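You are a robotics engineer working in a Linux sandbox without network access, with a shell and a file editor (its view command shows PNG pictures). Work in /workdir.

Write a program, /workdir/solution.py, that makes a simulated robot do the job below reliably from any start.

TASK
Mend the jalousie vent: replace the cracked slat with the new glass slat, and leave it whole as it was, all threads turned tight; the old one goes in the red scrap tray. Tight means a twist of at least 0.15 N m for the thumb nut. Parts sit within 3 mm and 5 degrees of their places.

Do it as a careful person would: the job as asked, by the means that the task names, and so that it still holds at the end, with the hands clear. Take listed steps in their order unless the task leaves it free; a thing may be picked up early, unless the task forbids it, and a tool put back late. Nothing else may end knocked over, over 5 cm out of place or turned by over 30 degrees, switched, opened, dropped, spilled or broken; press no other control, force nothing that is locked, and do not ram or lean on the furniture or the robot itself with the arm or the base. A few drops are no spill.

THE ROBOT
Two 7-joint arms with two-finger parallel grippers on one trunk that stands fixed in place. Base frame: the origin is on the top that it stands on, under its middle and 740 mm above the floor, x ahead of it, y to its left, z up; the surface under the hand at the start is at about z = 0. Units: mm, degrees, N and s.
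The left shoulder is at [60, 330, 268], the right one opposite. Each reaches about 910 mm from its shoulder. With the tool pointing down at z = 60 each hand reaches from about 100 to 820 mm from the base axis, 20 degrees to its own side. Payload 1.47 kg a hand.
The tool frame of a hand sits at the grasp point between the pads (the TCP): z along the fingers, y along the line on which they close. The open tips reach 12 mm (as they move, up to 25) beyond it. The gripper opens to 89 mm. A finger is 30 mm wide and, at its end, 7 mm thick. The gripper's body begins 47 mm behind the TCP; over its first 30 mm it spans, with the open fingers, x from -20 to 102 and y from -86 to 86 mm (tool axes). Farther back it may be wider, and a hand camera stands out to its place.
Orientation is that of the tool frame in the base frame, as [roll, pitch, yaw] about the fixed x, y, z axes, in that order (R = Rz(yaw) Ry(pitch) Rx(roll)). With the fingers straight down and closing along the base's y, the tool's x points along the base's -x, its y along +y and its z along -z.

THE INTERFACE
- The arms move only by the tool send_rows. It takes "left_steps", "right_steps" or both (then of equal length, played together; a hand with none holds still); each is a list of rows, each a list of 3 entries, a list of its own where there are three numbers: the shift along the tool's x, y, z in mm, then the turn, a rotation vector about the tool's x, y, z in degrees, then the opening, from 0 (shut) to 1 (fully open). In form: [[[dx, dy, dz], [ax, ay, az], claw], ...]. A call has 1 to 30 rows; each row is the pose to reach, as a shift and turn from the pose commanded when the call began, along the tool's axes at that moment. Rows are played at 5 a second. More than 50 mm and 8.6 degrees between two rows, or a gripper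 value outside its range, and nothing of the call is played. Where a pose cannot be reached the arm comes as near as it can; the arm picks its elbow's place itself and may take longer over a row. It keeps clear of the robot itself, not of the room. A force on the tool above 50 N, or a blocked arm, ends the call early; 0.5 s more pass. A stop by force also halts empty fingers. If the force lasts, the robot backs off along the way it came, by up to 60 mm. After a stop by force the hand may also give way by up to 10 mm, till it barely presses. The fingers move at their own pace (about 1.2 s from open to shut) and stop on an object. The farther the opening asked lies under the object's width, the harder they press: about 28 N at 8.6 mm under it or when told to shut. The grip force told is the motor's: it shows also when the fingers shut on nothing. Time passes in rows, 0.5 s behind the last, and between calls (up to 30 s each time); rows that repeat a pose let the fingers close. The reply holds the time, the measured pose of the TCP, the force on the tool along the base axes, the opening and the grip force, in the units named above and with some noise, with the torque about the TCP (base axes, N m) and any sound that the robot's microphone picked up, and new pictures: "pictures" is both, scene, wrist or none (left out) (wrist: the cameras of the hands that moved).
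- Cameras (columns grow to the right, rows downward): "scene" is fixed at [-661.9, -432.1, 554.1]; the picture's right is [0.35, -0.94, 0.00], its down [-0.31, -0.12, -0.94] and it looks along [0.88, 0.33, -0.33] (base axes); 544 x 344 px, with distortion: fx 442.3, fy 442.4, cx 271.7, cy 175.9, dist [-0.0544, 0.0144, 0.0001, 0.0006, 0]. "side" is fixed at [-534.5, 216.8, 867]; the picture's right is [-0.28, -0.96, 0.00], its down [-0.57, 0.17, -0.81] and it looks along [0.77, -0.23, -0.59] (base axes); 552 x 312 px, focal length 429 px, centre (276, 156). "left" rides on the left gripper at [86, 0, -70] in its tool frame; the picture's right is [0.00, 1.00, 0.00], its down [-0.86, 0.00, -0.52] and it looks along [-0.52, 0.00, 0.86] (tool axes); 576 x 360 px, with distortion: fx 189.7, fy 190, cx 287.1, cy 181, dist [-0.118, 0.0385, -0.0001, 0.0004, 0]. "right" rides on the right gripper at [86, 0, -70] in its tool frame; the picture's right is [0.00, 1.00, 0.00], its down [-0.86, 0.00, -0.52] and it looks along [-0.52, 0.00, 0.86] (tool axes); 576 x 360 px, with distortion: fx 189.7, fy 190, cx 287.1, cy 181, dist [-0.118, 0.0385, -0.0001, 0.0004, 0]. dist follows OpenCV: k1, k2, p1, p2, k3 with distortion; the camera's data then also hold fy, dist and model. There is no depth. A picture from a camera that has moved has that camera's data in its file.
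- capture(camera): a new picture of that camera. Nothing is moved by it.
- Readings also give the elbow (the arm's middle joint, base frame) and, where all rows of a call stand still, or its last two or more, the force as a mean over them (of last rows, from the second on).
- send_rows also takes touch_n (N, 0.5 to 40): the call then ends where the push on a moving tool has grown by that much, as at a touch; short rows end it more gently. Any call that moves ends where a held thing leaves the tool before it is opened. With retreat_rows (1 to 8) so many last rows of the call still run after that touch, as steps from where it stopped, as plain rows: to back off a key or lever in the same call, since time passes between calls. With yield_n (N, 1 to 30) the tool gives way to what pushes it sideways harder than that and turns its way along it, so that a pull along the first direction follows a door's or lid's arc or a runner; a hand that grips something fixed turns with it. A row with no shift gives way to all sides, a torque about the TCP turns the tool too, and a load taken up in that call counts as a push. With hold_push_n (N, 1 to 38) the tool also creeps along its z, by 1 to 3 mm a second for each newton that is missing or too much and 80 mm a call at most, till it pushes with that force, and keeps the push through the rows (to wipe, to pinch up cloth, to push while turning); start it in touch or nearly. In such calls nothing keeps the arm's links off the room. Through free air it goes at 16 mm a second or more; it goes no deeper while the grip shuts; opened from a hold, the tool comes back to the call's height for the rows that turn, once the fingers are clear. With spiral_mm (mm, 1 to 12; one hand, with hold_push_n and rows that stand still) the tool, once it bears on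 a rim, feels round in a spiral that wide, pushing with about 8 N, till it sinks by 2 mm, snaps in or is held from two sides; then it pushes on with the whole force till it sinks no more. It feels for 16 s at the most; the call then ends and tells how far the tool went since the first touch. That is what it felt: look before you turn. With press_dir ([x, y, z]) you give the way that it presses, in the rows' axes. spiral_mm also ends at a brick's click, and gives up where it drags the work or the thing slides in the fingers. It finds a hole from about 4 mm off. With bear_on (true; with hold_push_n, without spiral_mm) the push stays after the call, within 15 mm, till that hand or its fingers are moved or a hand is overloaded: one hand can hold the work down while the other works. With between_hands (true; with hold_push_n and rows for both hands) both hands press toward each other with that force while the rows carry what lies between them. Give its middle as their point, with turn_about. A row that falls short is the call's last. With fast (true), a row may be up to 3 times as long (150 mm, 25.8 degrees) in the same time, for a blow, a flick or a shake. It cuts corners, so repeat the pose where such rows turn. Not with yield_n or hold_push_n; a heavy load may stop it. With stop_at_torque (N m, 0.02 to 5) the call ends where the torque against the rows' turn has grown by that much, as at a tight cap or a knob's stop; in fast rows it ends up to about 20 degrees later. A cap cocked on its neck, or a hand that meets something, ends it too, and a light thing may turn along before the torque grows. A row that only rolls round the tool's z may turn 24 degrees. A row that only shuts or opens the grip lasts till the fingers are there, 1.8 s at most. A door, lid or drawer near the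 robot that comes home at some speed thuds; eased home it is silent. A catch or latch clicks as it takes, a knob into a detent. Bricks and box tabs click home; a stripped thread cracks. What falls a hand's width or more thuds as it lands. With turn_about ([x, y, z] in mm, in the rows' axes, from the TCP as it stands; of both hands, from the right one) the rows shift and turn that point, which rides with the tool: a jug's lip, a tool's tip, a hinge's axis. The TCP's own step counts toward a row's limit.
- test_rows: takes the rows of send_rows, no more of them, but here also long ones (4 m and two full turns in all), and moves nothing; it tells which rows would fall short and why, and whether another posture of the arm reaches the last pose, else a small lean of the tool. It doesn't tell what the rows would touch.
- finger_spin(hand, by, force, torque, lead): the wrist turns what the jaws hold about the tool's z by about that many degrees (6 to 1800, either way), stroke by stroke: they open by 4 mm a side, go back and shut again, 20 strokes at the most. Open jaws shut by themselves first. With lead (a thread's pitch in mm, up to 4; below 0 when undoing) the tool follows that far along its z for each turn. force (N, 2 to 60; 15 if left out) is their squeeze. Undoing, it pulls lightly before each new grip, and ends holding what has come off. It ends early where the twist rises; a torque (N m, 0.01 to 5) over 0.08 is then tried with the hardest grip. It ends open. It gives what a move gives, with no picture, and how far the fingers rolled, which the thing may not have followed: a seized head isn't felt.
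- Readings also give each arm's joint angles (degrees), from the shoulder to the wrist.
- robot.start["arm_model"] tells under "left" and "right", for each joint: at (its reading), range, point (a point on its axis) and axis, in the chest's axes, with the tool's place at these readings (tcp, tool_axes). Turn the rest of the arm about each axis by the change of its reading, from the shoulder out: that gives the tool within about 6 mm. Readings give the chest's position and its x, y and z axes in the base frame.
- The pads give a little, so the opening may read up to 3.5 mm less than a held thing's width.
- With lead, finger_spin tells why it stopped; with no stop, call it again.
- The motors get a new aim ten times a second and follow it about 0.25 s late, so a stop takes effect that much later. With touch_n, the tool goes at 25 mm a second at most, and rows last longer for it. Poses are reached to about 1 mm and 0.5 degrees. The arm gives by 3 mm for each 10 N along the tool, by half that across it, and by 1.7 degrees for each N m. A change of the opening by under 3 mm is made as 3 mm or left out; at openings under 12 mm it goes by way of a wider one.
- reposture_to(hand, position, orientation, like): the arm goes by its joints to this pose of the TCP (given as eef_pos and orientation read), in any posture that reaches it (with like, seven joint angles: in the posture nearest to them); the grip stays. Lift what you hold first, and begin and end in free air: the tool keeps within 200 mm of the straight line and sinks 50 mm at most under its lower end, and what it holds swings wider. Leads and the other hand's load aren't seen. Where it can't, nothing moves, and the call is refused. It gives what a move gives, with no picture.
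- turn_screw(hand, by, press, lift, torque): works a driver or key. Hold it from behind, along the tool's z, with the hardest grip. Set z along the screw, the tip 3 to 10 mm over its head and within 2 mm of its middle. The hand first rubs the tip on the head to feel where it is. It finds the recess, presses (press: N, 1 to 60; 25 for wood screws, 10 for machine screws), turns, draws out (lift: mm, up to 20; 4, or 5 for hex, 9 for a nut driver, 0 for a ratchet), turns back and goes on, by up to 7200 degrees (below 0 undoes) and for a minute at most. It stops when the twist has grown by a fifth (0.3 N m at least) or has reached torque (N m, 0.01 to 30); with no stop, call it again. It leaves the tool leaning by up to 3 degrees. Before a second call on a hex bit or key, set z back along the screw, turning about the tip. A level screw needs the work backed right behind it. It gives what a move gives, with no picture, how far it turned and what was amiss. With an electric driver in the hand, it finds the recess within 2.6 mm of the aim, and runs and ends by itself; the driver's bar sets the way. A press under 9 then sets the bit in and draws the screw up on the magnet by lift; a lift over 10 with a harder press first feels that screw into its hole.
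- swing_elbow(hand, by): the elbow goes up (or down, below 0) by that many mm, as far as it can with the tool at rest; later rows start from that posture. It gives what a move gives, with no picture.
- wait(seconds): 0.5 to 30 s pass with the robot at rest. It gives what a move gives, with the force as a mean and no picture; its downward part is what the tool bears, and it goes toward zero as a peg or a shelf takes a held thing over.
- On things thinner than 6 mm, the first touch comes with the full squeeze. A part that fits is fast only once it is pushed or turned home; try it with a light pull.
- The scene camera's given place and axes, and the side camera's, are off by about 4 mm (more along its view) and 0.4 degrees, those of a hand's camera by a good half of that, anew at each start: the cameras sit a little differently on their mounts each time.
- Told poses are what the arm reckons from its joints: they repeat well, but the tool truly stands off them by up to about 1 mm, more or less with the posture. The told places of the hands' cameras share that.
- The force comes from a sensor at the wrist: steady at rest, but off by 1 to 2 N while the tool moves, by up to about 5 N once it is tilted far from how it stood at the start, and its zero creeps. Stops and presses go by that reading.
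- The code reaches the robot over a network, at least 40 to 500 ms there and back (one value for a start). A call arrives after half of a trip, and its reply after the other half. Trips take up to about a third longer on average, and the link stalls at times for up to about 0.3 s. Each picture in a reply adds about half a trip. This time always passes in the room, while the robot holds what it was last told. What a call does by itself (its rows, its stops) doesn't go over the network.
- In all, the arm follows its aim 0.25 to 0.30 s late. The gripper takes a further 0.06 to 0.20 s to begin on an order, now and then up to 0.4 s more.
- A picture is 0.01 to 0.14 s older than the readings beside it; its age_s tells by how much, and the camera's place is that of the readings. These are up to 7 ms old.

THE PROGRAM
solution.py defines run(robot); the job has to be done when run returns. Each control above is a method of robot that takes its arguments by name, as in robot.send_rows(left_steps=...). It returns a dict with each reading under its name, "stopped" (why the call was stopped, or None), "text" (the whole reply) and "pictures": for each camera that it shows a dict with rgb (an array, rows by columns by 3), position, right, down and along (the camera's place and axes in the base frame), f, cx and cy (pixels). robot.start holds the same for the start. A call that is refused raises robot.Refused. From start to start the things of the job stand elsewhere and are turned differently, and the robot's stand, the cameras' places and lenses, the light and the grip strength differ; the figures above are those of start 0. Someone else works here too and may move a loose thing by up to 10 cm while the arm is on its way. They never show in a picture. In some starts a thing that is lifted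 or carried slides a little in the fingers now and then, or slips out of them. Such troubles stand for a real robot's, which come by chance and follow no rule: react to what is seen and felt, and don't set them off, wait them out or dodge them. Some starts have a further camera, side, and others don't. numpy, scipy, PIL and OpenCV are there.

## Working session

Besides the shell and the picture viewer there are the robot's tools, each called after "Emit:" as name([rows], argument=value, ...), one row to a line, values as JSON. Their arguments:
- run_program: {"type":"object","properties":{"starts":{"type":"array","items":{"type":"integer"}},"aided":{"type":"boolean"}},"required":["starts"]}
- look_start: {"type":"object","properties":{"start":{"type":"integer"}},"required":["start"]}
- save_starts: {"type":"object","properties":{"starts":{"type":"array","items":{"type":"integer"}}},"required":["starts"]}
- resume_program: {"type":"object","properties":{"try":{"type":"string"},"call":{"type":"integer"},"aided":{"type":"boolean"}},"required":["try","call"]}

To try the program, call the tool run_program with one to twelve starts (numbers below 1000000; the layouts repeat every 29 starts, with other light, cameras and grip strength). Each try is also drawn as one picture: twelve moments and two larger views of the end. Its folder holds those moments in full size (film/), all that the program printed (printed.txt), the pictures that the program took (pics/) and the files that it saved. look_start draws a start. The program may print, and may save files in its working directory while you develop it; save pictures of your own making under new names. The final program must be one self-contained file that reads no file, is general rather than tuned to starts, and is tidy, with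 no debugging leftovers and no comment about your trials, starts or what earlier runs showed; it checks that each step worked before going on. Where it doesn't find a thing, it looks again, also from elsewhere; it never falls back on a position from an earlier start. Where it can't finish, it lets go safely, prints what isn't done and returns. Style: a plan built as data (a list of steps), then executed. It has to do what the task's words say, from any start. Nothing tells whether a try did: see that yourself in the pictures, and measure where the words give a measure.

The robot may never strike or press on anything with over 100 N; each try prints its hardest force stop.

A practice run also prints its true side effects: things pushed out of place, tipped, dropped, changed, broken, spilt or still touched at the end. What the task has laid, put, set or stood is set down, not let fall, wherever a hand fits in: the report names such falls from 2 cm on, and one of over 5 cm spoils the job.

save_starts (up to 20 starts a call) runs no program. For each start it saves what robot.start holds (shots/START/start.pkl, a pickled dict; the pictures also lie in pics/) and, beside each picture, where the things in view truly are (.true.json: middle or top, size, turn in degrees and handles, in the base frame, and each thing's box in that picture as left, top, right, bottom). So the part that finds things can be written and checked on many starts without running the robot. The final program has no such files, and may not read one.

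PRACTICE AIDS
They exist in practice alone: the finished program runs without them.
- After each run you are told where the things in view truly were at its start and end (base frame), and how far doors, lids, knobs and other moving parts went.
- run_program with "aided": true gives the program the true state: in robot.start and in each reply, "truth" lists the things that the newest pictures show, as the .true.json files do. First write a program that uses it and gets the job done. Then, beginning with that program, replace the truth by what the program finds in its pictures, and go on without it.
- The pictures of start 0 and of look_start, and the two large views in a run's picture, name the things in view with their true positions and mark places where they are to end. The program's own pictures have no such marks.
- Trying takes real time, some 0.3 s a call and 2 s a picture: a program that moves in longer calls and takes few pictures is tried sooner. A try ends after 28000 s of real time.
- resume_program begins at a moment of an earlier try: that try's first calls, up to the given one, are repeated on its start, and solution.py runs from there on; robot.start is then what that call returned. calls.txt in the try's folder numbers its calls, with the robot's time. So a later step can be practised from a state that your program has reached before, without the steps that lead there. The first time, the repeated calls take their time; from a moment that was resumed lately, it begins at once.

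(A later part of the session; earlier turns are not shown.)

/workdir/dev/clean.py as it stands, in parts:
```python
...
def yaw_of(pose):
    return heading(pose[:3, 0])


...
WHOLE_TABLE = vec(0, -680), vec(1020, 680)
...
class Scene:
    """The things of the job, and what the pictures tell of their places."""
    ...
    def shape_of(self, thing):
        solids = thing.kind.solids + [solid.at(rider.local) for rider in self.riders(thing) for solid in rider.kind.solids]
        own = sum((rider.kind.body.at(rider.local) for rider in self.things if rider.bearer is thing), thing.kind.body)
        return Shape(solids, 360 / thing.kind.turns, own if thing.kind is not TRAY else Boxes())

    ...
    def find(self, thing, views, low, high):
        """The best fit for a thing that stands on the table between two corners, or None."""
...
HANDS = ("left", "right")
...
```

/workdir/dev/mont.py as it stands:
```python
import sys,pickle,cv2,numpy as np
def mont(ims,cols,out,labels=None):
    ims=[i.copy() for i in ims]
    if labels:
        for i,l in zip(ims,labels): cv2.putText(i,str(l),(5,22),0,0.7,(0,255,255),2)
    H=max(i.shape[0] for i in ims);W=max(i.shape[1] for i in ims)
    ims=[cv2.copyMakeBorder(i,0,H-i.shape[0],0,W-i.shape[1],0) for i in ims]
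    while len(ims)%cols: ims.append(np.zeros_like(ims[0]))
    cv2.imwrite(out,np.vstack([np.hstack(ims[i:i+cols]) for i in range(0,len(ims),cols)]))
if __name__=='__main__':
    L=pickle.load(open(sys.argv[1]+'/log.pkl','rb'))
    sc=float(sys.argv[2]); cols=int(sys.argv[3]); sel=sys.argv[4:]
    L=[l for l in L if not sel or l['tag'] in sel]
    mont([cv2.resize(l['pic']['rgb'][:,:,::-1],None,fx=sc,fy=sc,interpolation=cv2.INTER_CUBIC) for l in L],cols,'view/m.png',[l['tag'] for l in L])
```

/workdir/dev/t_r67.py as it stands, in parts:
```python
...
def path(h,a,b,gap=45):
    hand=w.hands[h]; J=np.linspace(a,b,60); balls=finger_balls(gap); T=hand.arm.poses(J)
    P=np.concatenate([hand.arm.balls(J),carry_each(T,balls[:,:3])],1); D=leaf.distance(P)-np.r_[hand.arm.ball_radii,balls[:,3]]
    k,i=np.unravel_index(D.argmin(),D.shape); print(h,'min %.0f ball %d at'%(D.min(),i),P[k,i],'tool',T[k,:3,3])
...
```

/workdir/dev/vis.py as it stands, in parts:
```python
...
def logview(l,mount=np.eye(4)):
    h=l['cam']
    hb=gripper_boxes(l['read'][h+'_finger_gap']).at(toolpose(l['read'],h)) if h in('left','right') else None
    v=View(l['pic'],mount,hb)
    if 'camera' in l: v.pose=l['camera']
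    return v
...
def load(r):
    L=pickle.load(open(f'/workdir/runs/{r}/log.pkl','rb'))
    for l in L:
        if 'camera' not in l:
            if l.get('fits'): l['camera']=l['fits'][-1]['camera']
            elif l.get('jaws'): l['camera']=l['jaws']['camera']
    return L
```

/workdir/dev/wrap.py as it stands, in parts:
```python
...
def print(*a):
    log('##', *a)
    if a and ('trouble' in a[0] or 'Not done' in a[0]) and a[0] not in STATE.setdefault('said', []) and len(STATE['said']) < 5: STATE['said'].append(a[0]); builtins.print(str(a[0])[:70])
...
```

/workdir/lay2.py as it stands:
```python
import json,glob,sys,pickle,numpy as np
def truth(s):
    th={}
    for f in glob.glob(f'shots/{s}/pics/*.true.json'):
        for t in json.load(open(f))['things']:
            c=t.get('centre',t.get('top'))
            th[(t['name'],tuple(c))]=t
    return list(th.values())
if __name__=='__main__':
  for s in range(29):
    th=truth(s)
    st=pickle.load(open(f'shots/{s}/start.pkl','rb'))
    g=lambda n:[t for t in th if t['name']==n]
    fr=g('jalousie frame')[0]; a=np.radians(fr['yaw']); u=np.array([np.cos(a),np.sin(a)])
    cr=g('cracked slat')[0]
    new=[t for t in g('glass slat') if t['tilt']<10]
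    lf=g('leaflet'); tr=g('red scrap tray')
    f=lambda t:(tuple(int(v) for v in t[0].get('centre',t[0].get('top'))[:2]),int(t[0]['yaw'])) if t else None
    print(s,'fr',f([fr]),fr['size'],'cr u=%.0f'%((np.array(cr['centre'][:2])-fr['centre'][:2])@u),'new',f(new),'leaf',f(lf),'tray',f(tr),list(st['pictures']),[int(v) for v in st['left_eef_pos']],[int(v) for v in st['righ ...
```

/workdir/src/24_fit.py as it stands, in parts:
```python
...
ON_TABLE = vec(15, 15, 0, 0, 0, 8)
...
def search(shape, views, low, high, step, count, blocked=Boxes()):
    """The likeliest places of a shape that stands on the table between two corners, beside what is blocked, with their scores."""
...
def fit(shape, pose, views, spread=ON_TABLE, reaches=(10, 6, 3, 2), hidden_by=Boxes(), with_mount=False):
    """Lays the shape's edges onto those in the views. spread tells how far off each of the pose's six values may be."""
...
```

```bash
cd /workdir && cat src/40_planner.py
```

```text
# ---------------------------------------------------------------- planning moves

# Balls that cover the camera mast between the arms.
MAST = np.array([(0, 0, 25, 48), (0, 0, 70, 42)] + [(x, 0, 100, 30) for x in (-80, -35, 10, 55)]
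                + [(-5 - 0.25 * z, 0, 100 + z, 30) for z in range(40, 600, 45)], float)
ROOMY, TOO_CROWDED, ROOM_IN_TRANSIT = 0.6, 0.8, 55.0
# How far the robot keeps each ball of an arm and its hand from its other parts.
GUARD = np.r_[[22] * len(ARM_BALLS), 6, 6, 9, 9, 22, 14, 5]
# An idle arm is parked with its elbow tucked in, or leaning back if the work is at its foot.
TUCKED_IN, LEANING_BACK = vec(52, 17, -65, 72, 16, 100, -9), vec(46, -13, -38, 94, -8, 96, 8)
# For each joint: the range to keep within, and how far inside of it to stay by choice.
JOINT_LOW, JOINT_HIGH = vec(-150, -105, -150, 32, -150, -80, -142), vec(150, 105, 150, 165, 150, 160, 142)
JOINT_EASE = vec(50, 30, 70, 25, 60, 30, 15)
# Where the tool may stop on its way: so far above either end, and so much nearer to the shoulder.
LIFTS = (35, 0), (70, 0), (150, 0), (100, 90), (220, 60), (120, -70)


@dataclasses.dataclass
class Lane:
    """The tool's way in to a part's seat. It waits depth mm out along the way, which is given in the seat's frame."""
    seat: np.ndarray
    grasp: np.ndarray
    local_way: np.ndarray
    depth: float
    cost: float = 0.0
    sweep: float = 0.0
    joints: np.ndarray = None

    @property
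    def way(self):
        return self.seat[:3, :3] @ self.local_way

    def out(self, distance):
        return self.seat @ shift(*self.local_way * distance)

    def tool(self, distance):
        return self.out(distance) @ self.grasp

    def poses(self):
        """The poses that the tool passes, from where it waits to the ends of its rolls at the seat."""
        rolls = (-0.25, -0.5, -0.25, 0, 0.25, 0.5) if self.sweep else ()
        return ([self.tool(self.depth * share) for share in (1, 0.5, 0)]
                + [self.tool(0) @ turn(z=self.sweep * share) for share in rolls])


def beyond_balls(points, balls):
    return (spatial.distance.cdist(points.reshape(-1, 3), balls[:, :3]) - balls[:, 3]).min(axis=1).reshape(points.shape[:-1])


def cheapest_chain(count, leg_cost):
    """The chain of stops from number 0 to number 1 that costs least, or None. A leg costs 1 more than leg_cost tells."""
    passed, queue = set(), [(1.0, True, (0,))]
    while queue:
        cost, priced, chain = heapq.heappop(queue)
        if chain[-1] in passed or cost == math.inf:
            continue
        if not priced:
            heapq.heappush(queue, (cost + leg_cost(*chain[-2:]), True, chain))
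        elif chain[-1] == 1:
            return chain
        else:
            passed.add(chain[-1])
            for stop in set(range(count)) - passed:
                heapq.heappush(queue, (cost + (stop != 1), False, chain + (stop,)))
    return None


class Planner:
    """Chooses postures and ways that keep the arms clear of the things, the robot and the room."""

    def __init__(self, scene, hands):
        self.scene, self.hands, self.shunned = scene, hands, []
        feet = np.array([hand.arm.shoulder * (1, 1, 0) for hand in hands.values()])
        self.own_ground = np.concatenate([foot + lattice((-47, 47), (-47, 47), 0) for foot in feet]
                                         + [[hand.pose[:3, 3] * (1, 1, 0)] for hand in hands.values()])
        self.parks = np.concatenate([hand.arm.balls(TUCKED_IN[None])[0, FOREARM:] for hand in hands.values()])
        self.fixed = np.concatenate([MAST] + [np.c_[hand.arm.ball_points, hand.arm.ball_radii][:FOOT] for hand in hands.values()])

    def other(self, hand):
        return self.hands[OTHER[hand.name]]

    def parking(self, hand):
        frame = self.scene.frame
        hemmed_in = frame.pose is not None and FRAME.body.at(frame.pose).distance(hand.arm.shoulder[None] * (1, 1, 0))[0] < 140
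        return LEANING_BACK if hemmed_in else TUCKED_IN

    def beyond_table(self, points, more=np.zeros((0, 3))):
        """How far the points lie outside the ground that the robot and the things are seen to stand on."""
        known = np.concatenate([self.own_ground, more] + [carry(thing.pose, thing.kind.skin) for thing in self.scene.standing()])
        sides = spatial.ConvexHull(known[:, :2]).equations
        return (points[..., :2] @ sides[:, :2].T + sides[:, 2]).max(axis=-1)

    def crowding(self, hand, joints, tool_balls, obstacles, other_joints, least_room=0.0):
        """For each posture and each part of the arm: 0 where it has the room that it wants, 1 where it touches.
        The last column tells likewise how far the arm swings out over the table's edge, where a wall or a post may be."""
        arm, other, other_fingers = hand.arm, self.other(hand).arm, finger_balls(self.other(hand).gap)
        tools, links = arm.poses(joints), len(ARM_BALLS)
        points = np.concatenate([arm.balls(joints), carry_each(tools, tool_balls[:, :3])], axis=1)
        radii = np.r_[arm.ball_radii, tool_balls[:, 3]]
        room = np.r_[[40] * links, [15] * len(HAND_BALLS), tool_balls[:, 4]]
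        others = np.r_[np.c_[other.balls(other_joints[None])[0], other.ball_radii + 4 * (np.arange(len(GUARD)) >= FOOT)],
                       np.c_[carry(other.poses(other_joints[None])[0], other_fingers[:, :3]), other_fingers[:, 3]]]
        robot = beyond_balls(points, others)
        robot[:, FOREARM:] = np.minimum(robot[:, FOREARM:], beyond_balls(points[:, FOREARM:], np.c_[arm.ball_points, arm.ball_radii][:FOOT]))
        robot = np.minimum(robot - np.r_[GUARD, [14] * len(tool_balls)], beyond_balls(points, MAST))
        things = np.minimum(points[..., 2] + 3, obstacles.distance(points) - 12 * (np.arange(len(radii)) < links))
        free = np.minimum((robot - radii) / np.maximum(room, least_room / 2.5), (things - radii) / np.maximum(room, least_room))
        beyond, behind = self.beyond_table(points, self.parks), 1.75 * (self.own_ground[:, 0].min() - points[..., 0] + radii - 10)
        beyond = np.c_[(beyond + radii - 10)[:, ELBOW:WRIST], beyond[:, WRIST:] - 10, behind[:, ELBOW:]].max(axis=1)
        return np.maximum(np.c_[1 - free[:, FOOT:], np.tanh(beyond / 85)], 0)

    def strain(self, joints):
        """For each posture: 0 where it is easy, 1 or more where a joint is too near its end or the wrist too straight."""
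        near_end = 1 - np.minimum(joints - JOINT_LOW, JOINT_HIGH - joints) / JOINT_EASE
        return np.maximum(np.c_[near_end, 1.3 - np.abs(joints[:, 5]) / 25], 0).max(axis=1)

    def rate(self, hand, lanes, opening, obstacles, other_joints=None):
        """The lanes that the hand can follow, each in its best posture, the best first."""
        other_joints = self.parking(self.other(hand)) if other_joints is None else other_joints
        lanes = [lane for lane in lanes if (lane.seat @ lane.grasp)[2, 2] < 0.1]
        rated = [lane for k in range(0, len(lanes), 300)
                 for lane in self.rate_some(hand, lanes[k:k + 300], finger_balls(opening), obstacles, other_joints)]
        return sorted(rated, key=lambda lane: lane.cost)

    def rate_some(self, hand, lanes, fingers, obstacles, other_joints):
        poses, sweeps = np.array([lane.poses() for lane in lanes]), np.array([lane.sweep for lane in lanes])
        first, numbers = hand.arm.postures(poses[:, 0])
        joints, costs = first, np.square(first[:, [2, 4]] / 120).sum(axis=1) * 0.3
        for shunned in (posture for whose, posture in self.shunned if whose is hand):
            costs = costs + (1.5 + sweeps[numbers] / 100) * np.exp(-np.abs(first - shunned).mean(axis=1) / 15)
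        for k in range(poses.shape[1]):
            if not len(joints):
                return []
            joints, miss = hand.arm.follow(joints, poses[numbers, k], 6)
            crowding, strain = self.crowding(hand, joints, fingers, obstacles, other_joints), self.strain(joints)
            costs = costs + (3 * crowding[:, :-1].max(axis=1) ** 2 + 5 * crowding[:, -1] ** 2 + 2 * strain ** 2) / poses.shape[1]
            able = (miss < 1) & (crowding.max(axis=1) < TOO_CROWDED) & (strain < 1)
            first, numbers, joints, costs = first[able], numbers[able], joints[able], costs[able]
        best = {numbers[i]: i for i in np.argsort(-costs)}
        return [dataclasses.replace(lanes[k], cost=lanes[k].cost + costs[i], joints=first[i]) for k, i in best.items()]

    def lifted(self, hand, joints, height, inward):
        """The posture with the tool that much higher and nearer to the shoulder, as far as the arm gets there."""
        pose = hand.arm.poses(joints[None])[0]
        way = height * UP + inward * unit((hand.arm.shoulder - pose[:3, 3]) * (1, 1, 0))
        for share in np.linspace(0.2, 1, 5):
            further, miss = hand.arm.follow(joints[None], shift(*way * share) @ pose, 4)
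            if miss[0] > 1 or self.strain(further)[0] > max(1, self.strain(joints[None])[0]):
                break
            joints = further[0]
        return joints

    def hazard(self, path):
        """How much harm a part could come to on this path: it is best carried low, and not over the vent's opening."""
        across = np.abs(carry(inverse(self.scene.frame.pose), path)[:, :2])
        return path[:, 2].max() / 100 + 2 * np.mean(np.all(across < (135, 100), axis=1))

    def route(self, hand, goal, limit):
        """The postures that lead to the goal by sweeps of the joints that keep the crowding under the limit, or None."""
        obstacles, balls = self.scene.obstacles(hand.load), finger_balls(hand.gap)
        if hand.load:
            balls = np.r_[balls, np.pad(carry(hand.load.local, hand.load.kind.skin), ((0, 0), (0, 2)))]

        def crowding_at(joints):
            return self.crowding(hand, np.array(joints), balls, obstacles, self.other(hand).joints, ROOM_IN_TRANSIT)

        @functools.lru_cache(maxsize=None)
        def leg_cost(first, second):
            joints = np.linspace(stops[first], stops[second], 8 + int(np.abs(stops[second] - stops[first]).max() / 2.5))
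            crowding, tools = crowding_at(joints), hand.arm.poses(joints)[:, :3, 3]
            wide = np.linalg.norm(tools - np.linspace(tools[0], tools[-1], len(tools)), axis=1).max() > 170
            low = tools[:, 2].min() < tools[[0, -1], 2].min() - 35
            ends = crowding[[0, -1]]
            blocked = np.any(crowding > np.maximum(limit, ends.max(axis=0) + np.r_[np.full(ends.shape[1] - 1, 0.05), 0.1]))
            fading = np.linalg.norm(tools[:, None] - tools[[0, -1]], axis=2)[..., None] / (3 * ROOM_IN_TRANSIT)
            cost = 10 * np.max(crowding - np.maximum(ends - fading, 0).max(axis=1)) + 2 * (first > 1) * ends[0].max() ** 2
            cost += self.hazard(tools) if hand.load else 0
            return math.inf if wide or low or blocked else cost

        stops, random = [hand.joints, goal], np.random.default_rng(len(self.shunned))
        batches = [[self.lifted(hand, end, *lift) for end in stops for lift in LIFTS] + [TUCKED_IN]]
        for count in (60, 150):
            shares = np.clip(random.uniform(-0.5, 1.5, (count, 1)), 0, 1)
            batches.append(hand.joints + shares * (goal - hand.joints) + random.normal(0, 16, (count, 7)))
        most = np.r_[np.full(crowding_at(stops).shape[1] - 1, limit), max(limit, crowding_at(stops)[:, -1].max() + 0.03)]
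        for batch in map(np.array, batches):
            stops += list(batch[np.all(crowding_at(batch) < most, axis=1) & (self.strain(batch) < max(1, *self.strain(np.array(stops))))])
            chain = cheapest_chain(len(stops), leg_cost)
            if chain:
                return [stops[k] for k in chain[1:]]
        return None

    def sweep(self, hand, goal, splits=3):
        """Sweeps the joints to the goal, in shorter legs if the robot won't do it in one."""
        try:
            hand.repose(hand.arm.poses(goal[None])[0], goal)
        except hand.robot.Refused:
            if not splits:
                raise
            self.sweep(hand, (hand.joints + goal) / 2, splits - 1)
            self.sweep(hand, goal, splits - 1)

    def travel(self, hand, goal):
        """Takes the arm into the goal's posture."""
        if np.abs(goal - hand.joints).max() < 6:
            hand.move(hand.arm.poses(goal[None])[0], pace=10)
            return
        route = self.route(hand, goal, ROOMY) or self.route(hand, goal, TOO_CROWDED)
        if not route:
            self.shunned.append((hand, goal))
            raise Trouble(f"there is no clear way for the {hand.name} arm")
        for joints in route:
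            self.sweep(hand, joints)

    def park(self, hand):
        if hand.parked is not self.parking(hand):
            self.travel(hand, self.parking(hand))
            hand.parked = self.parking(hand)
```

```bash
cd /workdir && cat src/28_scene.py; (python3 dev/t_find.py 017 019 02 > /tmp/tfind.txt 2>&1 &)
```

```text
# ---------------------------------------------------------------- where the things are

WHOLE_TABLE = vec(0, -680), vec(1020, 680)
# How far off a thing may be, in mm and degrees: seen from close by, held in the jaws, and come to rest in its seat.
CLOSE_BY = vec(6, 6, 0.7, 0.1, 0.1, 3)
IN_JAWS = vec(3, 0.2, 1, 0.2, 4, 0.2)
IN_SEAT = vec(3, 3, 3, 3, 3, 3)
ANYHOW = vec(15, 15, 15, 25, 25, 25)


class Scene:
    """The things of the job, and what the pictures tell of their places."""

    def __init__(self):
        self.frame, self.holder = Thing("vent", FRAME), Thing("slat holder", HOLDER)
        self.tray, self.leaflet = Thing("scrap tray", TRAY), Thing("leaflet", LEAFLET)
        self.slats = [Thing(f"slat {k + 1}", SLAT, seat, self.frame) for k, seat in enumerate(SLAT_SEATS)]
        self.things = [self.frame, self.tray, self.leaflet, self.holder, *self.slats,
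                       Thing("new slat", SLAT, shift(z=10) @ turn(z=90), self.holder),
                       Thing("keeper bar", BAR, shift(z=POST_TOP), self.frame),
                       Thing("first nut", NUT, shift(-STUD_OFFSET, 0, BAR_TOP), self.frame),
                       Thing("second nut", NUT, shift(STUD_OFFSET, 0, BAR_TOP), self.frame)]

    def __getitem__(self, name):
        return next(thing for thing in self.things if thing.name == name)

    def standing(self):
        return [thing for thing in self.things if thing.bearer is None and thing.pose is not None]

    def riders(self, bearer):
        return [thing for thing in self.things if thing.bearer is bearer and thing.kind.snug]

    def boxes(self, *but):
        return sum((thing.kind.body.at(thing.pose) for thing in self.things if thing.pose is not None and thing not in but), Boxes())

    def obstacles(self, *but):
        """What the arms keep clear of. The leaflet is tall and seen only from afar, so it is given a wider berth."""
        return self.boxes(*but) + (Boxes() if self.leaflet.pose is None else LEAFLET_BERTH.at(self.leaflet.pose))

    def shape_of(self, thing):
        solids = thing.kind.solids + [solid.at(rider.local) for rider in self.riders(thing) for solid in rider.kind.solids]
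        own = sum((rider.kind.body.at(rider.local) for rider in self.things if rider.bearer is thing), thing.kind.body)
        return Shape(solids, 360 / thing.kind.turns, own if thing.kind is not TRAY else Boxes())

    def others(self, thing, colour=None):
        """The boxes of all but this thing and what it bears; with a colour, of the parts that are of it."""
        return self.boxes(*(other for other in self.things if thing in (other, other.bearer)
                            or colour and not (isinstance(other.kind, Part) and other.kind.solids[0].colour == colour)))

    def measure(self, thing, pose, views, spread, reaches=(6, 3, 2), **options):
        return fit(self.shape_of(thing), pose, views, spread, reaches, self.others(thing), **options)

    def find(self, thing, views, low, high):
        """The best fit for a thing that stands on the table between two corners, or None."""
        shape, others, fits = self.shape_of(thing), self.others(thing), []
        for pose, score in search(shape, views, low, high, 10, 4, others):
            found = fit(shape, pose, views, ON_TABLE, (10, 6, 4, 3), others)
            if score > 0.12 and found.support > 0.15 and found.agreeing > 15:
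                fits.append((score * found.support, len(fits), found))
        return max(fits)[-1] if fits else None

    def find_all(self, views):
        """Looks for the things that aren't found yet. Tells whether none is missing."""
        for thing in (self.frame, self.tray, self.leaflet, self.holder):
            found = thing.local is None and self.find(thing, views, *WHOLE_TABLE)
            if found:
                thing.local = found.pose
        return len(self.standing()) == 4

    def silhouettes(self, thing, shape, views, around):
        return Silhouettes(shape, views, self.others(thing), self.others(thing, shape.solids[0].colour), around)

    def confirm(self, part, view):
        """The fit of a part close to where it is taken to be."""
        return self.silhouettes(part, self.shape_of(part), [view], part.pose[:3, 3]).best_fit([part.pose], IN_SEAT)

    def follow(self, thing, views, far=False):
        """Measures a thing on the table anew from close by; with far, it may have been moved. Tells whether it is seen."""
        starts = [levelled(thing.pose)]
        if thing is self.frame:
            found = far and self.find(thing, views, thing.pose[:2, 3] - 130, thing.pose[:2, 3] + 130)
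            starts += [found.pose] if found and apart(found.pose, thing.pose)[1] < 60 else []
            found = max((self.measure(thing, start, views, CLOSE_BY, (10, 5, 3, 2)) for start in starts), key=lambda one: one.support)
        else:
            silhouettes = self.silhouettes(thing, self.shape_of(thing), views, thing.pose[:3, 3])
            if far:
                seeds = np.array([shift(*offset) @ starts[0] for offset in lattice(*[np.arange(-108, 109, 12)] * 2, 0)])
                starts += silhouettes.climb(seeds, ON_TABLE, resting=False)
            found = silhouettes.best_fit(starts, CLOSE_BY)
        if found.convincing:
            thing.local = found.pose
        return found.convincing

    def follow_in_jaws(self, part, views):
        """Measures how a held part has slid along the pads, and if that doesn't fit, how far it has swung between them.
        The hand's own camera sees a slat edge-on, and can't tell its swing."""
        pads = part.bearer.pose @ shift(z=PAD)
        grip = inverse(pads) @ part.pose
        silhouettes = self.silhouettes(part, Shape([solid.at(grip) for solid in part.kind.solids]), views, pads[:3, 3])
        found = silhouettes.best_fit([pads @ shift(x=along) for along in (0, -16, -8, 8, 16)], IN_JAWS)
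        if found.fill < 0.5 and (len(views) > 1 or part.kind.width(part.grasp) > 10):
            seeds = pads @ nudges(lattice((-10, 0, 10), (-8, 0, 8), range(-60, 61, 6)) @ np.eye(6)[[0, 2, 4]])
            found = silhouettes.best_fit([found.pose] + silhouettes.climb(seeds, vec(6, 0, 4, 0, 6, 0), resting=False), IN_JAWS)
        if found.convincing:
            part.rest(found.pose @ grip, part.bearer)

    def find_lost(self, part, views, around, reach, seats=()):
        """The pose of a part that lies anyhow within reach of that point, or None. It most likely lies in a seat or level."""
        middle = part.kind.middle
        shape = Shape([solid.at(inverse(middle)) for solid in part.kind.solids])
        silhouettes, random = self.silhouettes(part, shape, views, around), np.random.default_rng(0)
        across = np.arange(-reach, reach, 9)
        spots = lattice(across + around[0], across + around[1], np.arange(6, 125, 12)).reshape(len(across), -1, 3)
        shown = sum(shown for _, shown in silhouettes.look_up(spots)).ravel() - spots[..., 2].ravel() / 400
        spots = spots.reshape(-1, 3)[np.argsort(-shown)[:int(part.kind.size[0] * 2)]]
        sixes = random.normal(size=(4000, 6)) * vec(3, 3, 3, 12, 12, 0)
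        sixes[:, 3] = np.where(random.random(len(sixes)) < 0.5, sixes[:, 3], random.uniform(-180, 180, len(sixes)))
        seeds = np.array([flat(*spot[:2], random.uniform(0, 360), spot[2]) for spot in random.choice(spots, len(sixes))]) @ nudges(sixes)
        spread = ANYHOW * (1, 1, 1, 1, *[min(1, 100 / part.kind.size[0])] * 2)
        rough = silhouettes.best_fit(silhouettes.climb(seeds, spread, resting=True), IN_SEAT)
        if rough.fill < 0.4 or rough.area < part.kind.size[0] * 3:
            return None

        def sound(guesses):
            fits = (silhouettes.best_fit([guess], IN_SEAT) for guess in guesses)
            return [found for found in fits if found.support > rough.support - 0.05 and found.area > 0.8 * rough.area]

        seated = sound(seat @ middle for seat in seats if apart(seat @ middle, rough.pose)[0] < 40)
        lying = [found for found in sound(raised(levelled(rough.pose), rough.pose[2, 3]) @ lie for lie in part.kind.lies)
                 if abs(silhouettes.clearance(found.pose[None])[0]) < 2.4]
        return max(seated or lying or [rough], key=lambda found: found.area * (1 + found.support / 4)).pose @ inverse(middle)

    def taped_slat(self, views):
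        """The slat that is marked as cracked by blue tape, or None."""
        face = lattice(np.linspace(-65, 65, 40), 0, np.linspace(35, 73, 12))
        blue = [np.sum(evidence(views, "blue", carry(slat.pose, face), self.boxes(slat))) for slat in self.slats]
        second, first = sorted(blue)[-2:]
        return self.slats[np.argmax(blue)] if first > 2 * second + 2 else None
```

```bash
cd /workdir; ls shots/18 shots/18/pics; python3 - <<'P'
import json
for n in ('scene','left'):
    try:
        t=json.load(open(f'/workdir/shots/18/pics/000_{n}.true.json'))
    except Exception as e: print(e); continue
    print(n, json.dumps(t)[:2500]); break
from PIL import Image
import glob
fs=sorted(glob.glob('/workdir/shots/18/pics/*.png'))
ims=[Image.open(f).convert('RGB') for f in fs]
W=Image.new('RGB',(1152,720))
for k,im in enumerate(ims[:4]): W.paste(im,((k%2)*576,(k//2)*360))
W.save('/workdir/view/m.png'); print(fs)
P
```

```text
shots/18:
pics
start.pkl

shots/18/pics:
000_left.json
000_left.png
000_left.true.json
000_right.json
000_right.png
000_right.true.json
000_scene.json
000_scene.png
000_scene.true.json
000_side.json
000_side.png
000_side.true.json
scene {"time_s": 0.0, "things": [{"name": "jalousie frame", "centre": [374.0, -17.0, 53.0], "size": [320.0, 180.0, 106.0], "yaw": 5.0, "tilt": 0, "foot_top_z": [0.0, 107.0], "box": [279, 147, 327, 222]}, {"name": "glass slat", "centre": [293.0, -23.0, 44.0], "size": [6.0, 150.0, 75.0], "yaw": 5.0, "tilt": 31, "foot_top_z": [10.0, 78.0], "box": [285, 188, 326, 206]}, {"name": "glass slat", "centre": [348.0, -19.0, 44.0], "size": [6.0, 150.0, 75.0], "yaw": 5.0, "tilt": 31, "foot_top_z": [11.0, 78.0], "box": [317, 175, 326, 189]}, {"name": "glass slat", "centre": [135.0, 11.0, 48.0], "size": [6.0, 150.0, 75.0], "yaw":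 -23.0, "tilt": 0, "foot_top_z": [10.0, 85.0], "box": [270, 218, 309, 249]}, {"name": "glass slat", "centre": [458.0, -10.0, 44.0], "size": [6.0, 150.0, 75.0], "yaw": 5.0, "tilt": 30, "foot_top_z": [10.0, 78.0], "box": [313, 152, 326, 164]}, {"name": "keeper bar", "centre": [374.0, -17.0, 87.0], "size": [320.0, 22.0, 12.0], "yaw": 5.0, "tilt": 0, "foot_top_z": [81.0, 93.0], "box": [301, 196, 309, 211]}, {"name": "thumb nut", "centre": [229.0, -28.0, 100.0], "size": [28.0, 28.0, 16.0], "yaw": 5.0, "tilt": 0, "foot_top_z": [92.0, 108.0], "box": [301, 200, 309, 208]}, {"name": "cracked slat", "centre": [403.0, -15.0, 44.0], "size": [6.0, 150.0, 75.0], "yaw": 5.0, "tilt": 31, "foot_top_z": [10.0, 78.0], "box": [315, 163, 326, 176]}, {"name": "red scrap tray", "top": [784.0, 128.0, 4.0], "size": [104.0, 180.0], "yaw": -9.0}, {"name": "leaflet", "centre": [431.0, 112.0, 128.0], "size": [420.0, 193.0, 265.0], "yaw": -165.0, "tilt": 75, "foot_top_z": [0.0, 256.0], "box": [232, 103, 321, 213]}, {"name": "slat holder", "centre": [135.0, 11.0, 17.0], "size": [70.0, 100.0, 34.0], "yaw": -23.0, "tilt": 0, "foot_top_z": [0.0, 34.0], "box": [271, 222, 304, 249]}, {"name": "scrap tray", "centre": [784.0, 128.0, 18.0], "size": [115.0, 190.0, 35.0], "yaw": -9.0, "tilt": 0, "foot_top_z": [0.0, 35.0], "box": [278, 96, 308, 112]}]}
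['/workdir/shots/18/pics/000_left.png', '/workdir/shots/18/pics/000_right.png', '/workdir/shots/18/pics/000_scene.png', '/workdir/shots/18/pics/000_side.png']
```

View /workdir/view/m.png

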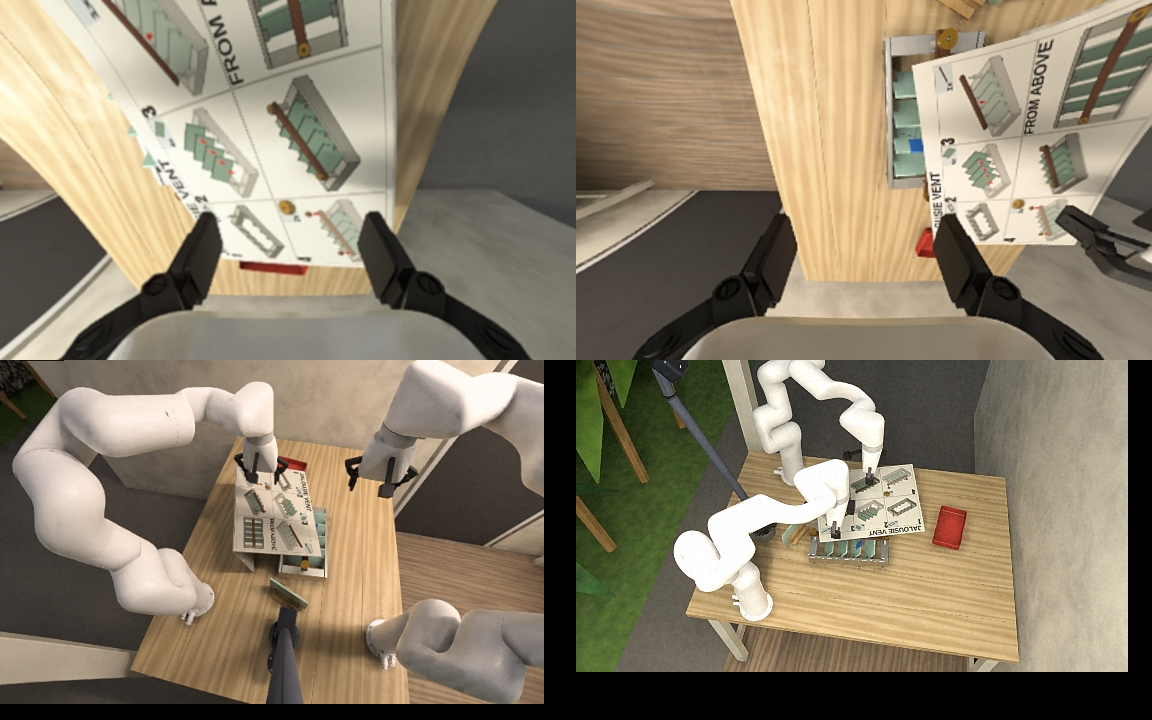

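```bash
cd /workdir && cat dev/ed.py && cat dev/t_state.py && cat dev/key.sh && cat dev/trial_drops.py && cat /tmp/tfind.txt | tail -5
```

```text
def sub(f,a,b,n=1):
    f='/workdir/src/'+f if '/' not in f else f
    s=open(f).read(); assert s.count(a)>=1,(f,a); open(f,'w').write(s.replace(a,b) if n==0 else s.replace(a,b,n))
def between(f,a,b,new):
    f='/workdir/src/'+f if '/' not in f else f
    s=open(f).read(); i=s.index(a); j=s.index(b,i) if b else len(s); open(f,'w').write(s[:i]+new+s[j:])
exec(open('/workdir/dev/t_why.py').read().split("if __name__")[0])
def state(run,tag):
    """Worker with the things as logged at that picture."""
    w=world(int(run.split('start')[1])%29); l=[l for l in pickle.load(open(f'runs/{run}/log.pkl','rb')) if l['tag']==str(tag)][0]
    sc=w.scene; by={t.name:t for t in sc.things}; by.update(w.hands)
    for h in w.hands.values(): setj(h,vec(*l['read'][h.name+'_joint angles'])); h.gap=l['read'][h.name+'_finger_gap']
    for t,(n,local,b) in zip(sc.things,l['things']):
        t.local,t.bearer=local,by.get(b)
        if b is None and isinstance(t.kind,Part): t.place=Anywhere(sc)
        if b in HANDS: w.hand=by[b]; w.hand.load=t
    return w,l
def picks(part): return [lane for seat,cost in part.kind.either_way(part.pose) for grasp,_ in part.place.grasps(part) for lane in part.place.lanes_out(part,seat,grasp,cost)]
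#!/bin/bash
# key.sh run from to [width]: decisions only
awk -v a="$2" -v b="$3" '$0~a{p=1} p&&$0~b&&!($0~a){exit} p' /workdir/runs/$1/log.txt | grep -E "^   (lost|pick|put|confirm)|^##|spiral|leant|CRASH|Error" | sed -E 's/^#* *//; s/trouble: /! /; s/ sweep0//; s/ tilt0\/0//' | uniq -c | sed -E 's/^ *1 //; s/^ *//' | cut -c1-${4:-135}
rng = np.random.default_rng(START or 0)
def phase(): return ('lift', rng.uniform(20, 60)) if rng.random() < 0.2 else ('travel', rng.uniform(0.1, 1.0))
CR, NW = ('cracked slat', 'scrap tray'), ('new slat', "cracked slat's seat")
n = ['first nut', 'second nut'][rng.integers(2)]
NT, BR = (n, ['table', n + "'s seat"][rng.integers(2)]), ('keeper bar', ['table', "keeper bar's seat"][rng.integers(2)])
DROPS = [{CR: ('lift', rng.uniform(50, 90)), NT: phase()}, {NW: ('enter', rng.uniform(55, 90)), NT: phase()},
         {CR: ('travel', rng.uniform(0.03, 0.3)), BR: phase()}, {NW: phase(), NT: phase()}][(START or 0) % 4]
log('DROPS', DROPS)
def drop(hand):
    log('## FORCED DROP', hand.load.name, r1((hand.load.pose @ hand.load.kind.middle)[:3, 3]))
    keep = hand.opening; hand.opening = min(hand.gap + 4, 89); hand.send([np.zeros(6)] * 2); hand.opening = keep
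    hand.play([np.zeros(6)] * 2)
@patch(Worker, 'move_part')
def _(real, w, part, target): STATE['step'] = (part, target); return real(w, part, target)
PLAN[:] = [(p[0], Worker.move_part, *p[2:]) if len(p) > 2 else p for p in PLAN]
@patch(Worker, 'get_clear')
def _(real, w):
    d = DROPS.get(STATE.get('step'))
    if d and d[0] == 'lift' and w.hand.load and w.hand.exit:
        del DROPS[STATE['step']]; w.hand.move(shift(*w.hand.exit.way * d[1]) @ w.hand.pose, pace=4, touch_n=7); drop(w.hand)
    return real(w)
@patch(Clips, 'enter')
def _(real, place, hand, part, lane):
    d = DROPS.get(STATE.get('step'))
    if d and d[0] == 'enter':
        del DROPS[STATE['step']]; hand.move(lane.tool(d[1]), pace=4); drop(hand)
    return real(place, hand, part, lane)
@patch(Planner, 'travel')
def _(real, pl, hand, goal):
    d = DROPS.get(STATE.get('step'))
    if d and d[0] == 'travel' and hand.load:
        route = pl.route(hand, goal, ROOMY)
        if route:
            del DROPS[STATE['step']]; u = d[1] * len(route)
            for q in route[:int(u)]: pl.sweep(hand, q)
            q = route[min(int(u), len(route) - 1)]; pl.sweep(hand, hand.joints + (q - hand.joints) * (u - int(u))); drop(hand)
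    return real(pl, hand, goal)
021_start41 2/0 5/1 1/0 2/0
021_start44 4/0 3/0 1/0 4/1
021_start46 1/1 3/0 1/0 2/2
021_start52 5/1 3/0 2/0 603/32 BAD holder
021_start53 2/0 5/1 5/0 4/1
```

```bash
cd /workdir && while pgrep -f t_find.py >/dev/null; do sleep 5; done; grep -c . /tmp/tfind.txt; grep -E "BAD|Err|None" /tmp/tfind.txt; cat dev/t_find.py
```

```text
45
017_start62 4/1 58/2 BAD red scrap tray 7/0 5/3
019_start97 2/0 3/0 3/0 16/1 BAD holder
021_start52 5/1 3/0 2/0 603/32 BAD holder
# replay the survey on logged pictures, compare with the truth
import sys; sys.path.insert(0,'/workdir/dev')
from vis import *
def one(r):
    L=load(r)
    if len(L)<8: return r+' -'
    s=int(r.split('start')[1]); T={}
    for l in L[:14]:
        for t in l['truth'] or []:
            n='holder' if t['name']=='glass slat' and t['tilt']<10 else t['name']; T.setdefault(n,t)
    for t in truth(s%29):
        n='holder' if t['name']=='glass slat' and t['tilt']<10 else t['name']; T.setdefault(n,t)
    room=sum(l['cam'] not in HANDS for l in L[:3]); sc=Scene(); V=[logview(l) for l in L[:room+4]]
    sc.find_all(V); out=[]
    for th,n in ((sc.frame,'jalousie frame'),(sc.tray,'red scrap tray'),(sc.leaflet,'leaflet'),(sc.holder,'holder')):
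        t=T[n]; c=t.get('centre',t.get('top'))
        if th.pose is None: out.append(n[:4]+' NONE'); continue
        e=np.linalg.norm(th.pose[:2,3]-c[:2]); a=abs(wrap(yaw_of(th.pose)-t['yaw'],180/th.kind.turns))
        out.append('%.0f/%.0f%s'%(e,a,' BAD '+n if e>14 or a>8 else ''))
    return r+' '+' '.join(out)
if __name__=='__main__':
    from multiprocessing import Pool
    R=sorted(x for x in os.listdir('/workdir/runs') if x.startswith(tuple(sys.argv[1:])) and os.path.exists('/workdir/runs/%s/log.pkl'%x))
    for o in Pool(2).imap(one,R): print(o,flush=True)
```

```bash
cd /workdir && cat src/20_views.py && sed -n 1,110p src/24_fit.py
```

```text
# ---------------------------------------------------------------- pictures

# The shades of each colour as log(red / green), log(blue / green) and log(green), told from those of the table's wood.
WOOD = vec(0.15, -0.27, 5.0)
COLOURS = {
    "yellow": [(0.08, -0.5, 0.2), (0.15, -0.9, -0.4), (-0.03, -0.27, 0.3)],
    "brown": [(0.17, 0.08, -0.6), (0.24, -0.1, -1), (0.06, 0.24, -0.2)],
    "red": [(0.54, 0.09, -0.8)],
    "glass": [(-0.26, 0.1, -0.2), (-0.18, 0.01, -0.3), (-0.27, 0.13, 0.3)],
    "white": [(-0.11, 0.22, 0.5), (-0.1, 0.17, 0.5)],
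    "blue": [(-0.5, 0.6, -0.5)],
    "glare": [(-0.14, -0.02, 0.75)],
    "other": [(0.01, 0, 0.3), (0.08, -0.2, -0.6), (0, 0.04, 0.3), (-0.28, -0.3, -0.9), (-0.11, 0.15, -1.7), (-0.38, -0.05, -0.7), (0.02, -0.15, -0.7)]}
COLOUR_SCALE = vec(1.0, 1.0, 0.12)


def sample(image, pixels):
    """The image's values at these pixels, which lie along the last axis."""
    grid = pixels.reshape(len(pixels), -1, 2).astype(np.float32)
    values = cv2.remap(image, grid, None, cv2.INTER_LINEAR, borderMode=cv2.BORDER_REPLICATE)
    return values.reshape(pixels.shape[:-1] + image.shape[2:])


def colour_cast(tones):
    """The table's tone in this light: the commonest of those that wood may have."""
    guesses = np.r_[np.zeros((1, 3)), tones[::17][np.linalg.norm(tones[::17], axis=1) < 0.22]]
    common = np.sum(spatial.distance.cdist(guesses, tones[::3]) < 0.05, axis=1)
    cast = guesses[np.argmax((common + 20) * np.exp(-50 * np.square(guesses).sum(axis=1)))]
    for reach in (0.08, 0.06):
        near = tones[np.linalg.norm(tones - cast, axis=1) < reach]
        cast = np.median(near, axis=0) if len(near) > 100 else cast
    return cast


class View:
    """One picture, its camera, and for each colour a map of how likely a pixel is of it."""

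    def __init__(self, picture, mount=np.eye(4), hidden_by=None):
        self.rgb = picture["rgb"].astype(np.float32)
        self.told = np.eye(4)
        self.told[:3] = np.column_stack([picture[key] for key in ("right", "down", "along", "position")])
        self.pose = self.told @ mount
        self.focal = vec(picture["f"], picture.get("fy", picture["f"]))
        self.centre = vec(picture["cx"], picture["cy"])
        self.distortion = picture.get("dist", [0.0] * 5)
        self.hidden_by = hidden_by or Boxes()
        tone = np.log(cv2.GaussianBlur(self.rgb, (0, 0), 0.6) + 8)
        tone = np.stack([tone[..., 0] - tone[..., 1], tone[..., 2] - tone[..., 1], tone[..., 1]], axis=-1)
        tone = (tone - WOOD) * COLOUR_SCALE
        tone = tone.reshape(-1, 3) - colour_cast(tone[::4, ::4].reshape(-1, 3))
        misses = np.array([spatial.distance.cdist(np.multiply(shades, COLOUR_SCALE), tone, "sqeuclidean").min(axis=0)
                           for shades in COLOURS.values()], np.float32).reshape(len(COLOURS), *self.rgb.shape[:2])
        odds = np.exp((misses.min(axis=0) - misses) / 0.005)
        self.maps = dict(zip(COLOURS, odds / odds.sum(axis=0)))
        self.maps["glass"] += self.maps["blue"] + self.maps["glare"]
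        self.maps["yellow"] += 0.6 * self.maps["glare"]

    def project(self, points, pose=None):
        """The pixels of the points, and which of them lie in the picture."""
        local = carry(inverse(self.pose if pose is None else pose), points)
        ray = local[..., :2] / np.maximum(local[..., 2:], 1.0)
        x, y = ray[..., 0], ray[..., 1]
        k1, k2, p1, p2, k3 = self.distortion
        r2 = x * x + y * y
        skew = np.stack([2 * p1 * x * y + p2 * (r2 + 2 * x * x), p1 * (r2 + 2 * y * y) + 2 * p2 * x * y], axis=-1)
        pixels = (ray * (1 + r2 * (k1 + r2 * (k2 + r2 * k3)))[..., None] + skew) * self.focal + self.centre
        inside = np.all((pixels > 3) & (pixels < vec(*self.rgb.shape[1::-1]) - 4), axis=-1)
        return pixels, inside & (local[..., 2] > 10) & (r2 < 5)

    def rays(self):
        """The way that every other pixel looks, in the base frame."""
        columns, rows = np.meshgrid(*(np.arange(0.5, length, 2) for length in self.rgb.shape[1::-1]))
        pixels = (np.stack([columns, rows], axis=-1) - self.centre) / self.focal
        ideal = cv2.undistortPoints(pixels.reshape(-1, 1, 2), np.eye(3), vec(*self.distortion)).reshape(pixels.shape)
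        return unit(np.dstack([ideal, np.ones_like(rows)])) @ self.pose[:3, :3].T


# ---------------------------------------------------------------- finding shapes in pictures

ON_TABLE = vec(15, 15, 0, 0, 0, 8)
MOUNT_SPREAD = vec(2.5, 2.5, 3.5, 0.3, 0.3, 0.3)


def evidence(views, colour, points, hidden_by=Boxes()):
    """For each point, the share of the views onto it that show the colour there."""
    shown, count = np.zeros(len(points)), np.zeros(len(points))
    for view in views:
        pixels, seen = view.project(points)
        seen[seen] = ~(view.hidden_by + hidden_by).hide(view.pose[:3, 3], points[seen])
        columns, rows = np.rint(pixels[seen]).astype(int).T
        shown[seen] += view.maps[colour][rows, columns]
        count += seen
    return shown / np.maximum(count, 1 + 0.25 * (len(views) > 2))


def search(shape, views, low, high, step, count, blocked=Boxes()):
    """The likeliest places of a shape that stands on the table between two corners, beside what is blocked, with their scores."""
    pad = math.ceil((np.linalg.norm(shape.edges[:, 0, :2], axis=1).max() + 30) / step)
    xs, ys = (np.arange(-pad, math.ceil((b - a) / step) + pad) * step + a for a, b in zip(low, high))
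    layers, marks = {}, []
    for solid in shape.solids:
        share = 1 / sum(other.colour == solid.colour for other in shape.solids) / len(set(shape.edge_colours))
        for points, sign in zip(solid.paint(), (1.0, -0.7)):
            for point in points:
                key = solid.colour, step * round(point[2] / step)
                if key not in layers:
                    layers[key] = evidence(views, key[0], lattice(xs, ys, key[1])).reshape(len(xs), -1).astype(np.float32)
                marks.append((layers[key], point, sign * share / len(points)))
    yaws = np.linspace(0, shape.period, max(1, round(shape.period * pad / 80)), endpoint=False)
    scores = np.zeros((len(yaws), len(xs) - 2 * pad, len(ys) - 2 * pad), np.float32)
    for score, yaw in zip(scores, yaws):
        cells = pad + np.rint(carry(turn(z=yaw), [mark[1] for mark in marks])[:, :2] / step).astype(int)
        for (layer, _, weight), (i, j) in zip(marks, cells):
            score += np.float32(weight) * layer[i:i + score.shape[0], j:j + score.shape[1]]
    scores[:, blocked.distance(lattice(xs[pad:-pad], ys[pad:-pad], 8)).reshape(scores.shape[1:]) < 35] = -1
    peaks = np.argwhere(scores == ndimage.maximum_filter(scores, (9, 7, 7), mode=("wrap", "nearest", "nearest")))
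    peaks = peaks[np.argsort(-scores[tuple(peaks.T)])[:count]]
    return [(flat(xs[i + pad], ys[j + pad], yaws[k]), float(scores[k, i, j])) for k, i, j in peaks]


def match_edges(shape, pose, view, camera, hidden_by, reach):
    """Looks across each visible edge of the shape, up to reach pixels, for the picture's edge of that colour."""
    eye, edges = carry(inverse(pose), camera[:3, 3]), shape.edges
    facing = np.einsum("nfk,nk->nf", edges[:, 2:4], eye - edges[:, 0]) > 0
    pixels, seen = view.project(carry(pose, edges[:, 0]), camera)
    seen &= facing[:, 0] != facing[:, 1]
    seen[seen] = ~(shape.boxes.at(pose) + view.hidden_by + hidden_by).hide(camera[:3, 3], carry(pose, edges[seen, 0]))
    edges, pixels, colours = edges[seen], pixels[seen], shape.edge_colours[seen]
    if not len(edges):
        return np.zeros((0, 3)), np.zeros((0, 2)), np.zeros((0, 2)), np.zeros(0)
    along = view.project(carry(pose, edges[:, 0] + edges[:, 1]), camera)[0] - pixels
    outward = unit(along[:, ::-1] * (1, -1) + 1e-9)
    outward *= np.sign(np.sum(outward * (pixels - view.project(carry(pose, edges[:, 4]), camera)[0]), axis=1))[:, None]
    offsets = np.arange(-reach - 2, reach + 2.1, 0.5)
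    line = pixels[:, None] + offsets[:, None] * outward[:, None]
    strip = [line + side * outward[:, None, ::-1] * (1, -1) for side in (-1, 0, 1)]
    rgb = np.mean([sample(view.rgb, row) for row in strip], axis=0)
    colour = np.zeros(line.shape[:2])
    for name in set(colours):
        colour[colours == name] = sample(view.maps[name], line[colours == name])
    steep = np.linalg.norm(rgb[:, 5:-3] - rgb[:, 3:-5], axis=2) + 1e-6
    ends = np.clip(colour[:, :-8] - colour[:, 8:], 0, 1)
    best = np.clip(np.argmax(steep * ends * np.exp(-0.5 * (offsets[4:-4] / reach) ** 2), axis=1), 2, steep.shape[1] - 3)
    rows, near = np.arange(len(best))[:, None], best[:, None] + np.arange(-2, 3)
    crest = np.maximum(steep[rows, near] - 0.6 * steep[rows, near].max(axis=1, keepdims=True), 0)
    offset = np.sum(crest * offsets[4:-4][near], axis=1) / crest.sum(axis=1)
    weight = np.clip(2 * ends[rows[:, 0], best] - 0.5, 0, 1) * np.clip(steep[rows[:, 0], best] / 12, 0, 1)
    return edges[:, 0], pixels + offset[:, None] * outward, outward, weight * np.clip(np.linalg.norm(along, axis=1) * 2, 0, 1) ** 0.5


@dataclasses.dataclass
class Fit:
    """A pose, with how many points of its edges agree with the views and their share, and the same for its area."""
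    pose: np.ndarray
    mount: np.ndarray
    agreeing: float
    support: float
    area: float = 0.0
    fill: float = 0.0

    @property
    def convincing(self):
        by_edges = self.support > 0.3 and self.agreeing > 15 or self.support > 0.18 and self.agreeing > 70
        return by_edges and self.fill >= 0 or self.fill > 0.6 and self.area > 50


def fit(shape, pose, views, spread=ON_TABLE, reaches=(10, 6, 3, 2), hidden_by=Boxes(), with_mount=False):
    """Lays the shape's edges onto those in the views. spread tells how far off each of the pose's six values may be."""
    spread = np.r_[spread, MOUNT_SPREAD * with_mount]
    free, values = spread > 0, np.zeros(12)

    def unpack(scaled):
        values[free] = scaled * spread[free]
        return pose @ nudge(values[:6]), nudge(values[6:])

    def misses(scaled):
        place, mount = unpack(scaled)
        return np.concatenate([np.sum((view.project(carry(place, points), view.pose @ mount)[0] - found) * outward, axis=1)
                               for view, (points, found, outward, _) in zip(views, matches)])

    scaled = np.zeros(free.sum())
    for reach in reaches:
        place, mount = unpack(scaled)
        matches = [match_edges(shape, place, view, view.pose @ mount, hidden_by, reach) for view in views]
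        weights = np.concatenate([match[3] for match in matches])
```

```bash
cd /workdir && cat > /tmp/t52.py <<'P'
import sys; sys.path.insert(0,'/workdir/dev')
from vis import *
from PIL import Image
for r in sys.argv[1:]:
    L=load(r); room=sum(l['cam'] not in HANDS for l in L[:3]); sc=Scene(); V=[logview(l) for l in L[:room+4]]
    for thing in (sc.frame, sc.tray, sc.leaflet, sc.holder):
        shape, others = sc.shape_of(thing), sc.others(thing)
        for pose,score in search(shape,V,*WHOLE_TABLE,10,4,others):
            f=fit(shape,pose,V,ON_TABLE,(10,6,4,3),others)
            if thing in (sc.holder,sc.tray): print(r,thing.name,np.round(f.pose[:2,3]),round(yaw_of(f.pose)),'score %.2f sup %.2f agr %.0f'%(score,f.support,f.agreeing))
        thing.local=sc.find(thing,V,*WHOLE_TABLE).pose
    print([ (t['name'],t.get('centre')) for t in truth(int(r.split('start')[1])%29) if t['name'] in('slat holder','scrap tray','leaflet')])
W=Image.new('RGB',(1152,1080))
for k,v in enumerate(V[:6]):
    im=v.rgb.astype(np.uint8).copy(); im[v.maps['glass']>0.5]=(0,255,255); im[v.maps['red']>0.5]=(255,0,255)
    W.paste(Image.fromarray(im),((k%2)*576,(k//2)*360))
W.save('/workdir/view/m.png')
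P
python3 /tmp/t52.py 017_start62 019_start97 021_start52
```

```text
017_start62 scrap tray [925. 219.] 100 score 0.37 sup 0.07 agr 27
017_start62 scrap tray [924. 180.] 4 score 0.37 sup 0.25 agr 98
017_start62 scrap tray [926. 181.] 4 score 0.35 sup 0.26 agr 98
017_start62 scrap tray [901. 125.] 106 score 0.35 sup 0.11 agr 43
017_start62 slat holder [248. -68.] -2 score 0.65 sup 0.38 agr 132
017_start62 slat holder [233. -11.] 114 score 0.41 sup 0.08 agr 26
017_start62 slat holder [ 279. -123.] 91 score 0.34 sup 0.05 agr 20
017_start62 slat holder [910. 520.] 130 score 0.28 sup 0.00 agr 0
[('leaflet', [446.0, 296.0, 133.0])]
019_start97 scrap tray [734. 149.] 16 score 0.80 sup 0.71 agr 579
019_start97 scrap tray [780. 123.] 106 score 0.60 sup 0.30 agr 235
019_start97 scrap tray [760. 194.] 105 score 0.60 sup 0.30 agr 243
019_start97 scrap tray [793. 154.] 53 score 0.01 sup 0.07 agr 57
019_start97 slat holder [157. -24.] 153 score 0.53 sup 0.34 agr 76
019_start97 slat holder [89. -3.] 61 score 0.24 sup 0.12 agr 21
019_start97 slat holder [11. 45.] 61 score 0.22 sup 0.06 agr 10
019_start97 slat holder [80. 49.] 124 score 0.21 sup 0.03 agr 6
[('leaflet', [377.0, 316.0, 133.0]), ('scrap tray', [735.0, 146.0, 18.0]), ('slat holder', [166.0, -11.0, 17.0])]
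021_start52 scrap tray [ 639. -476.] 172 score 0.79 sup 0.55 agr 469
021_start52 scrap tray [ 681. -446.] 81 score 0.59 sup 0.27 agr 214
021_start52 scrap tray [ 647. -437.] 109 score 0.59 sup 0.08 agr 67
021_start52 scrap tray [ 666. -398.] 160 score 0.04 sup 0.15 agr 120
021_start52 slat holder [120.  53.] 89 score 0.65 sup 0.11 agr 21
021_start52 slat holder [145.  14.] 163 score 0.26 sup 0.04 agr 11
021_start52 slat holder [407. 652.] 38 score 0.23 sup 0.14 agr 20
021_start52 slat holder [289. 661.] 47 score 0.20 sup 0.41 agr 54
[('leaflet', [594.0, 29.0, 133.0]), ('scrap tray', [636.0, -478.0, 18.0]), ('slat holder', [196.0, 65.0, 17.0])]
```

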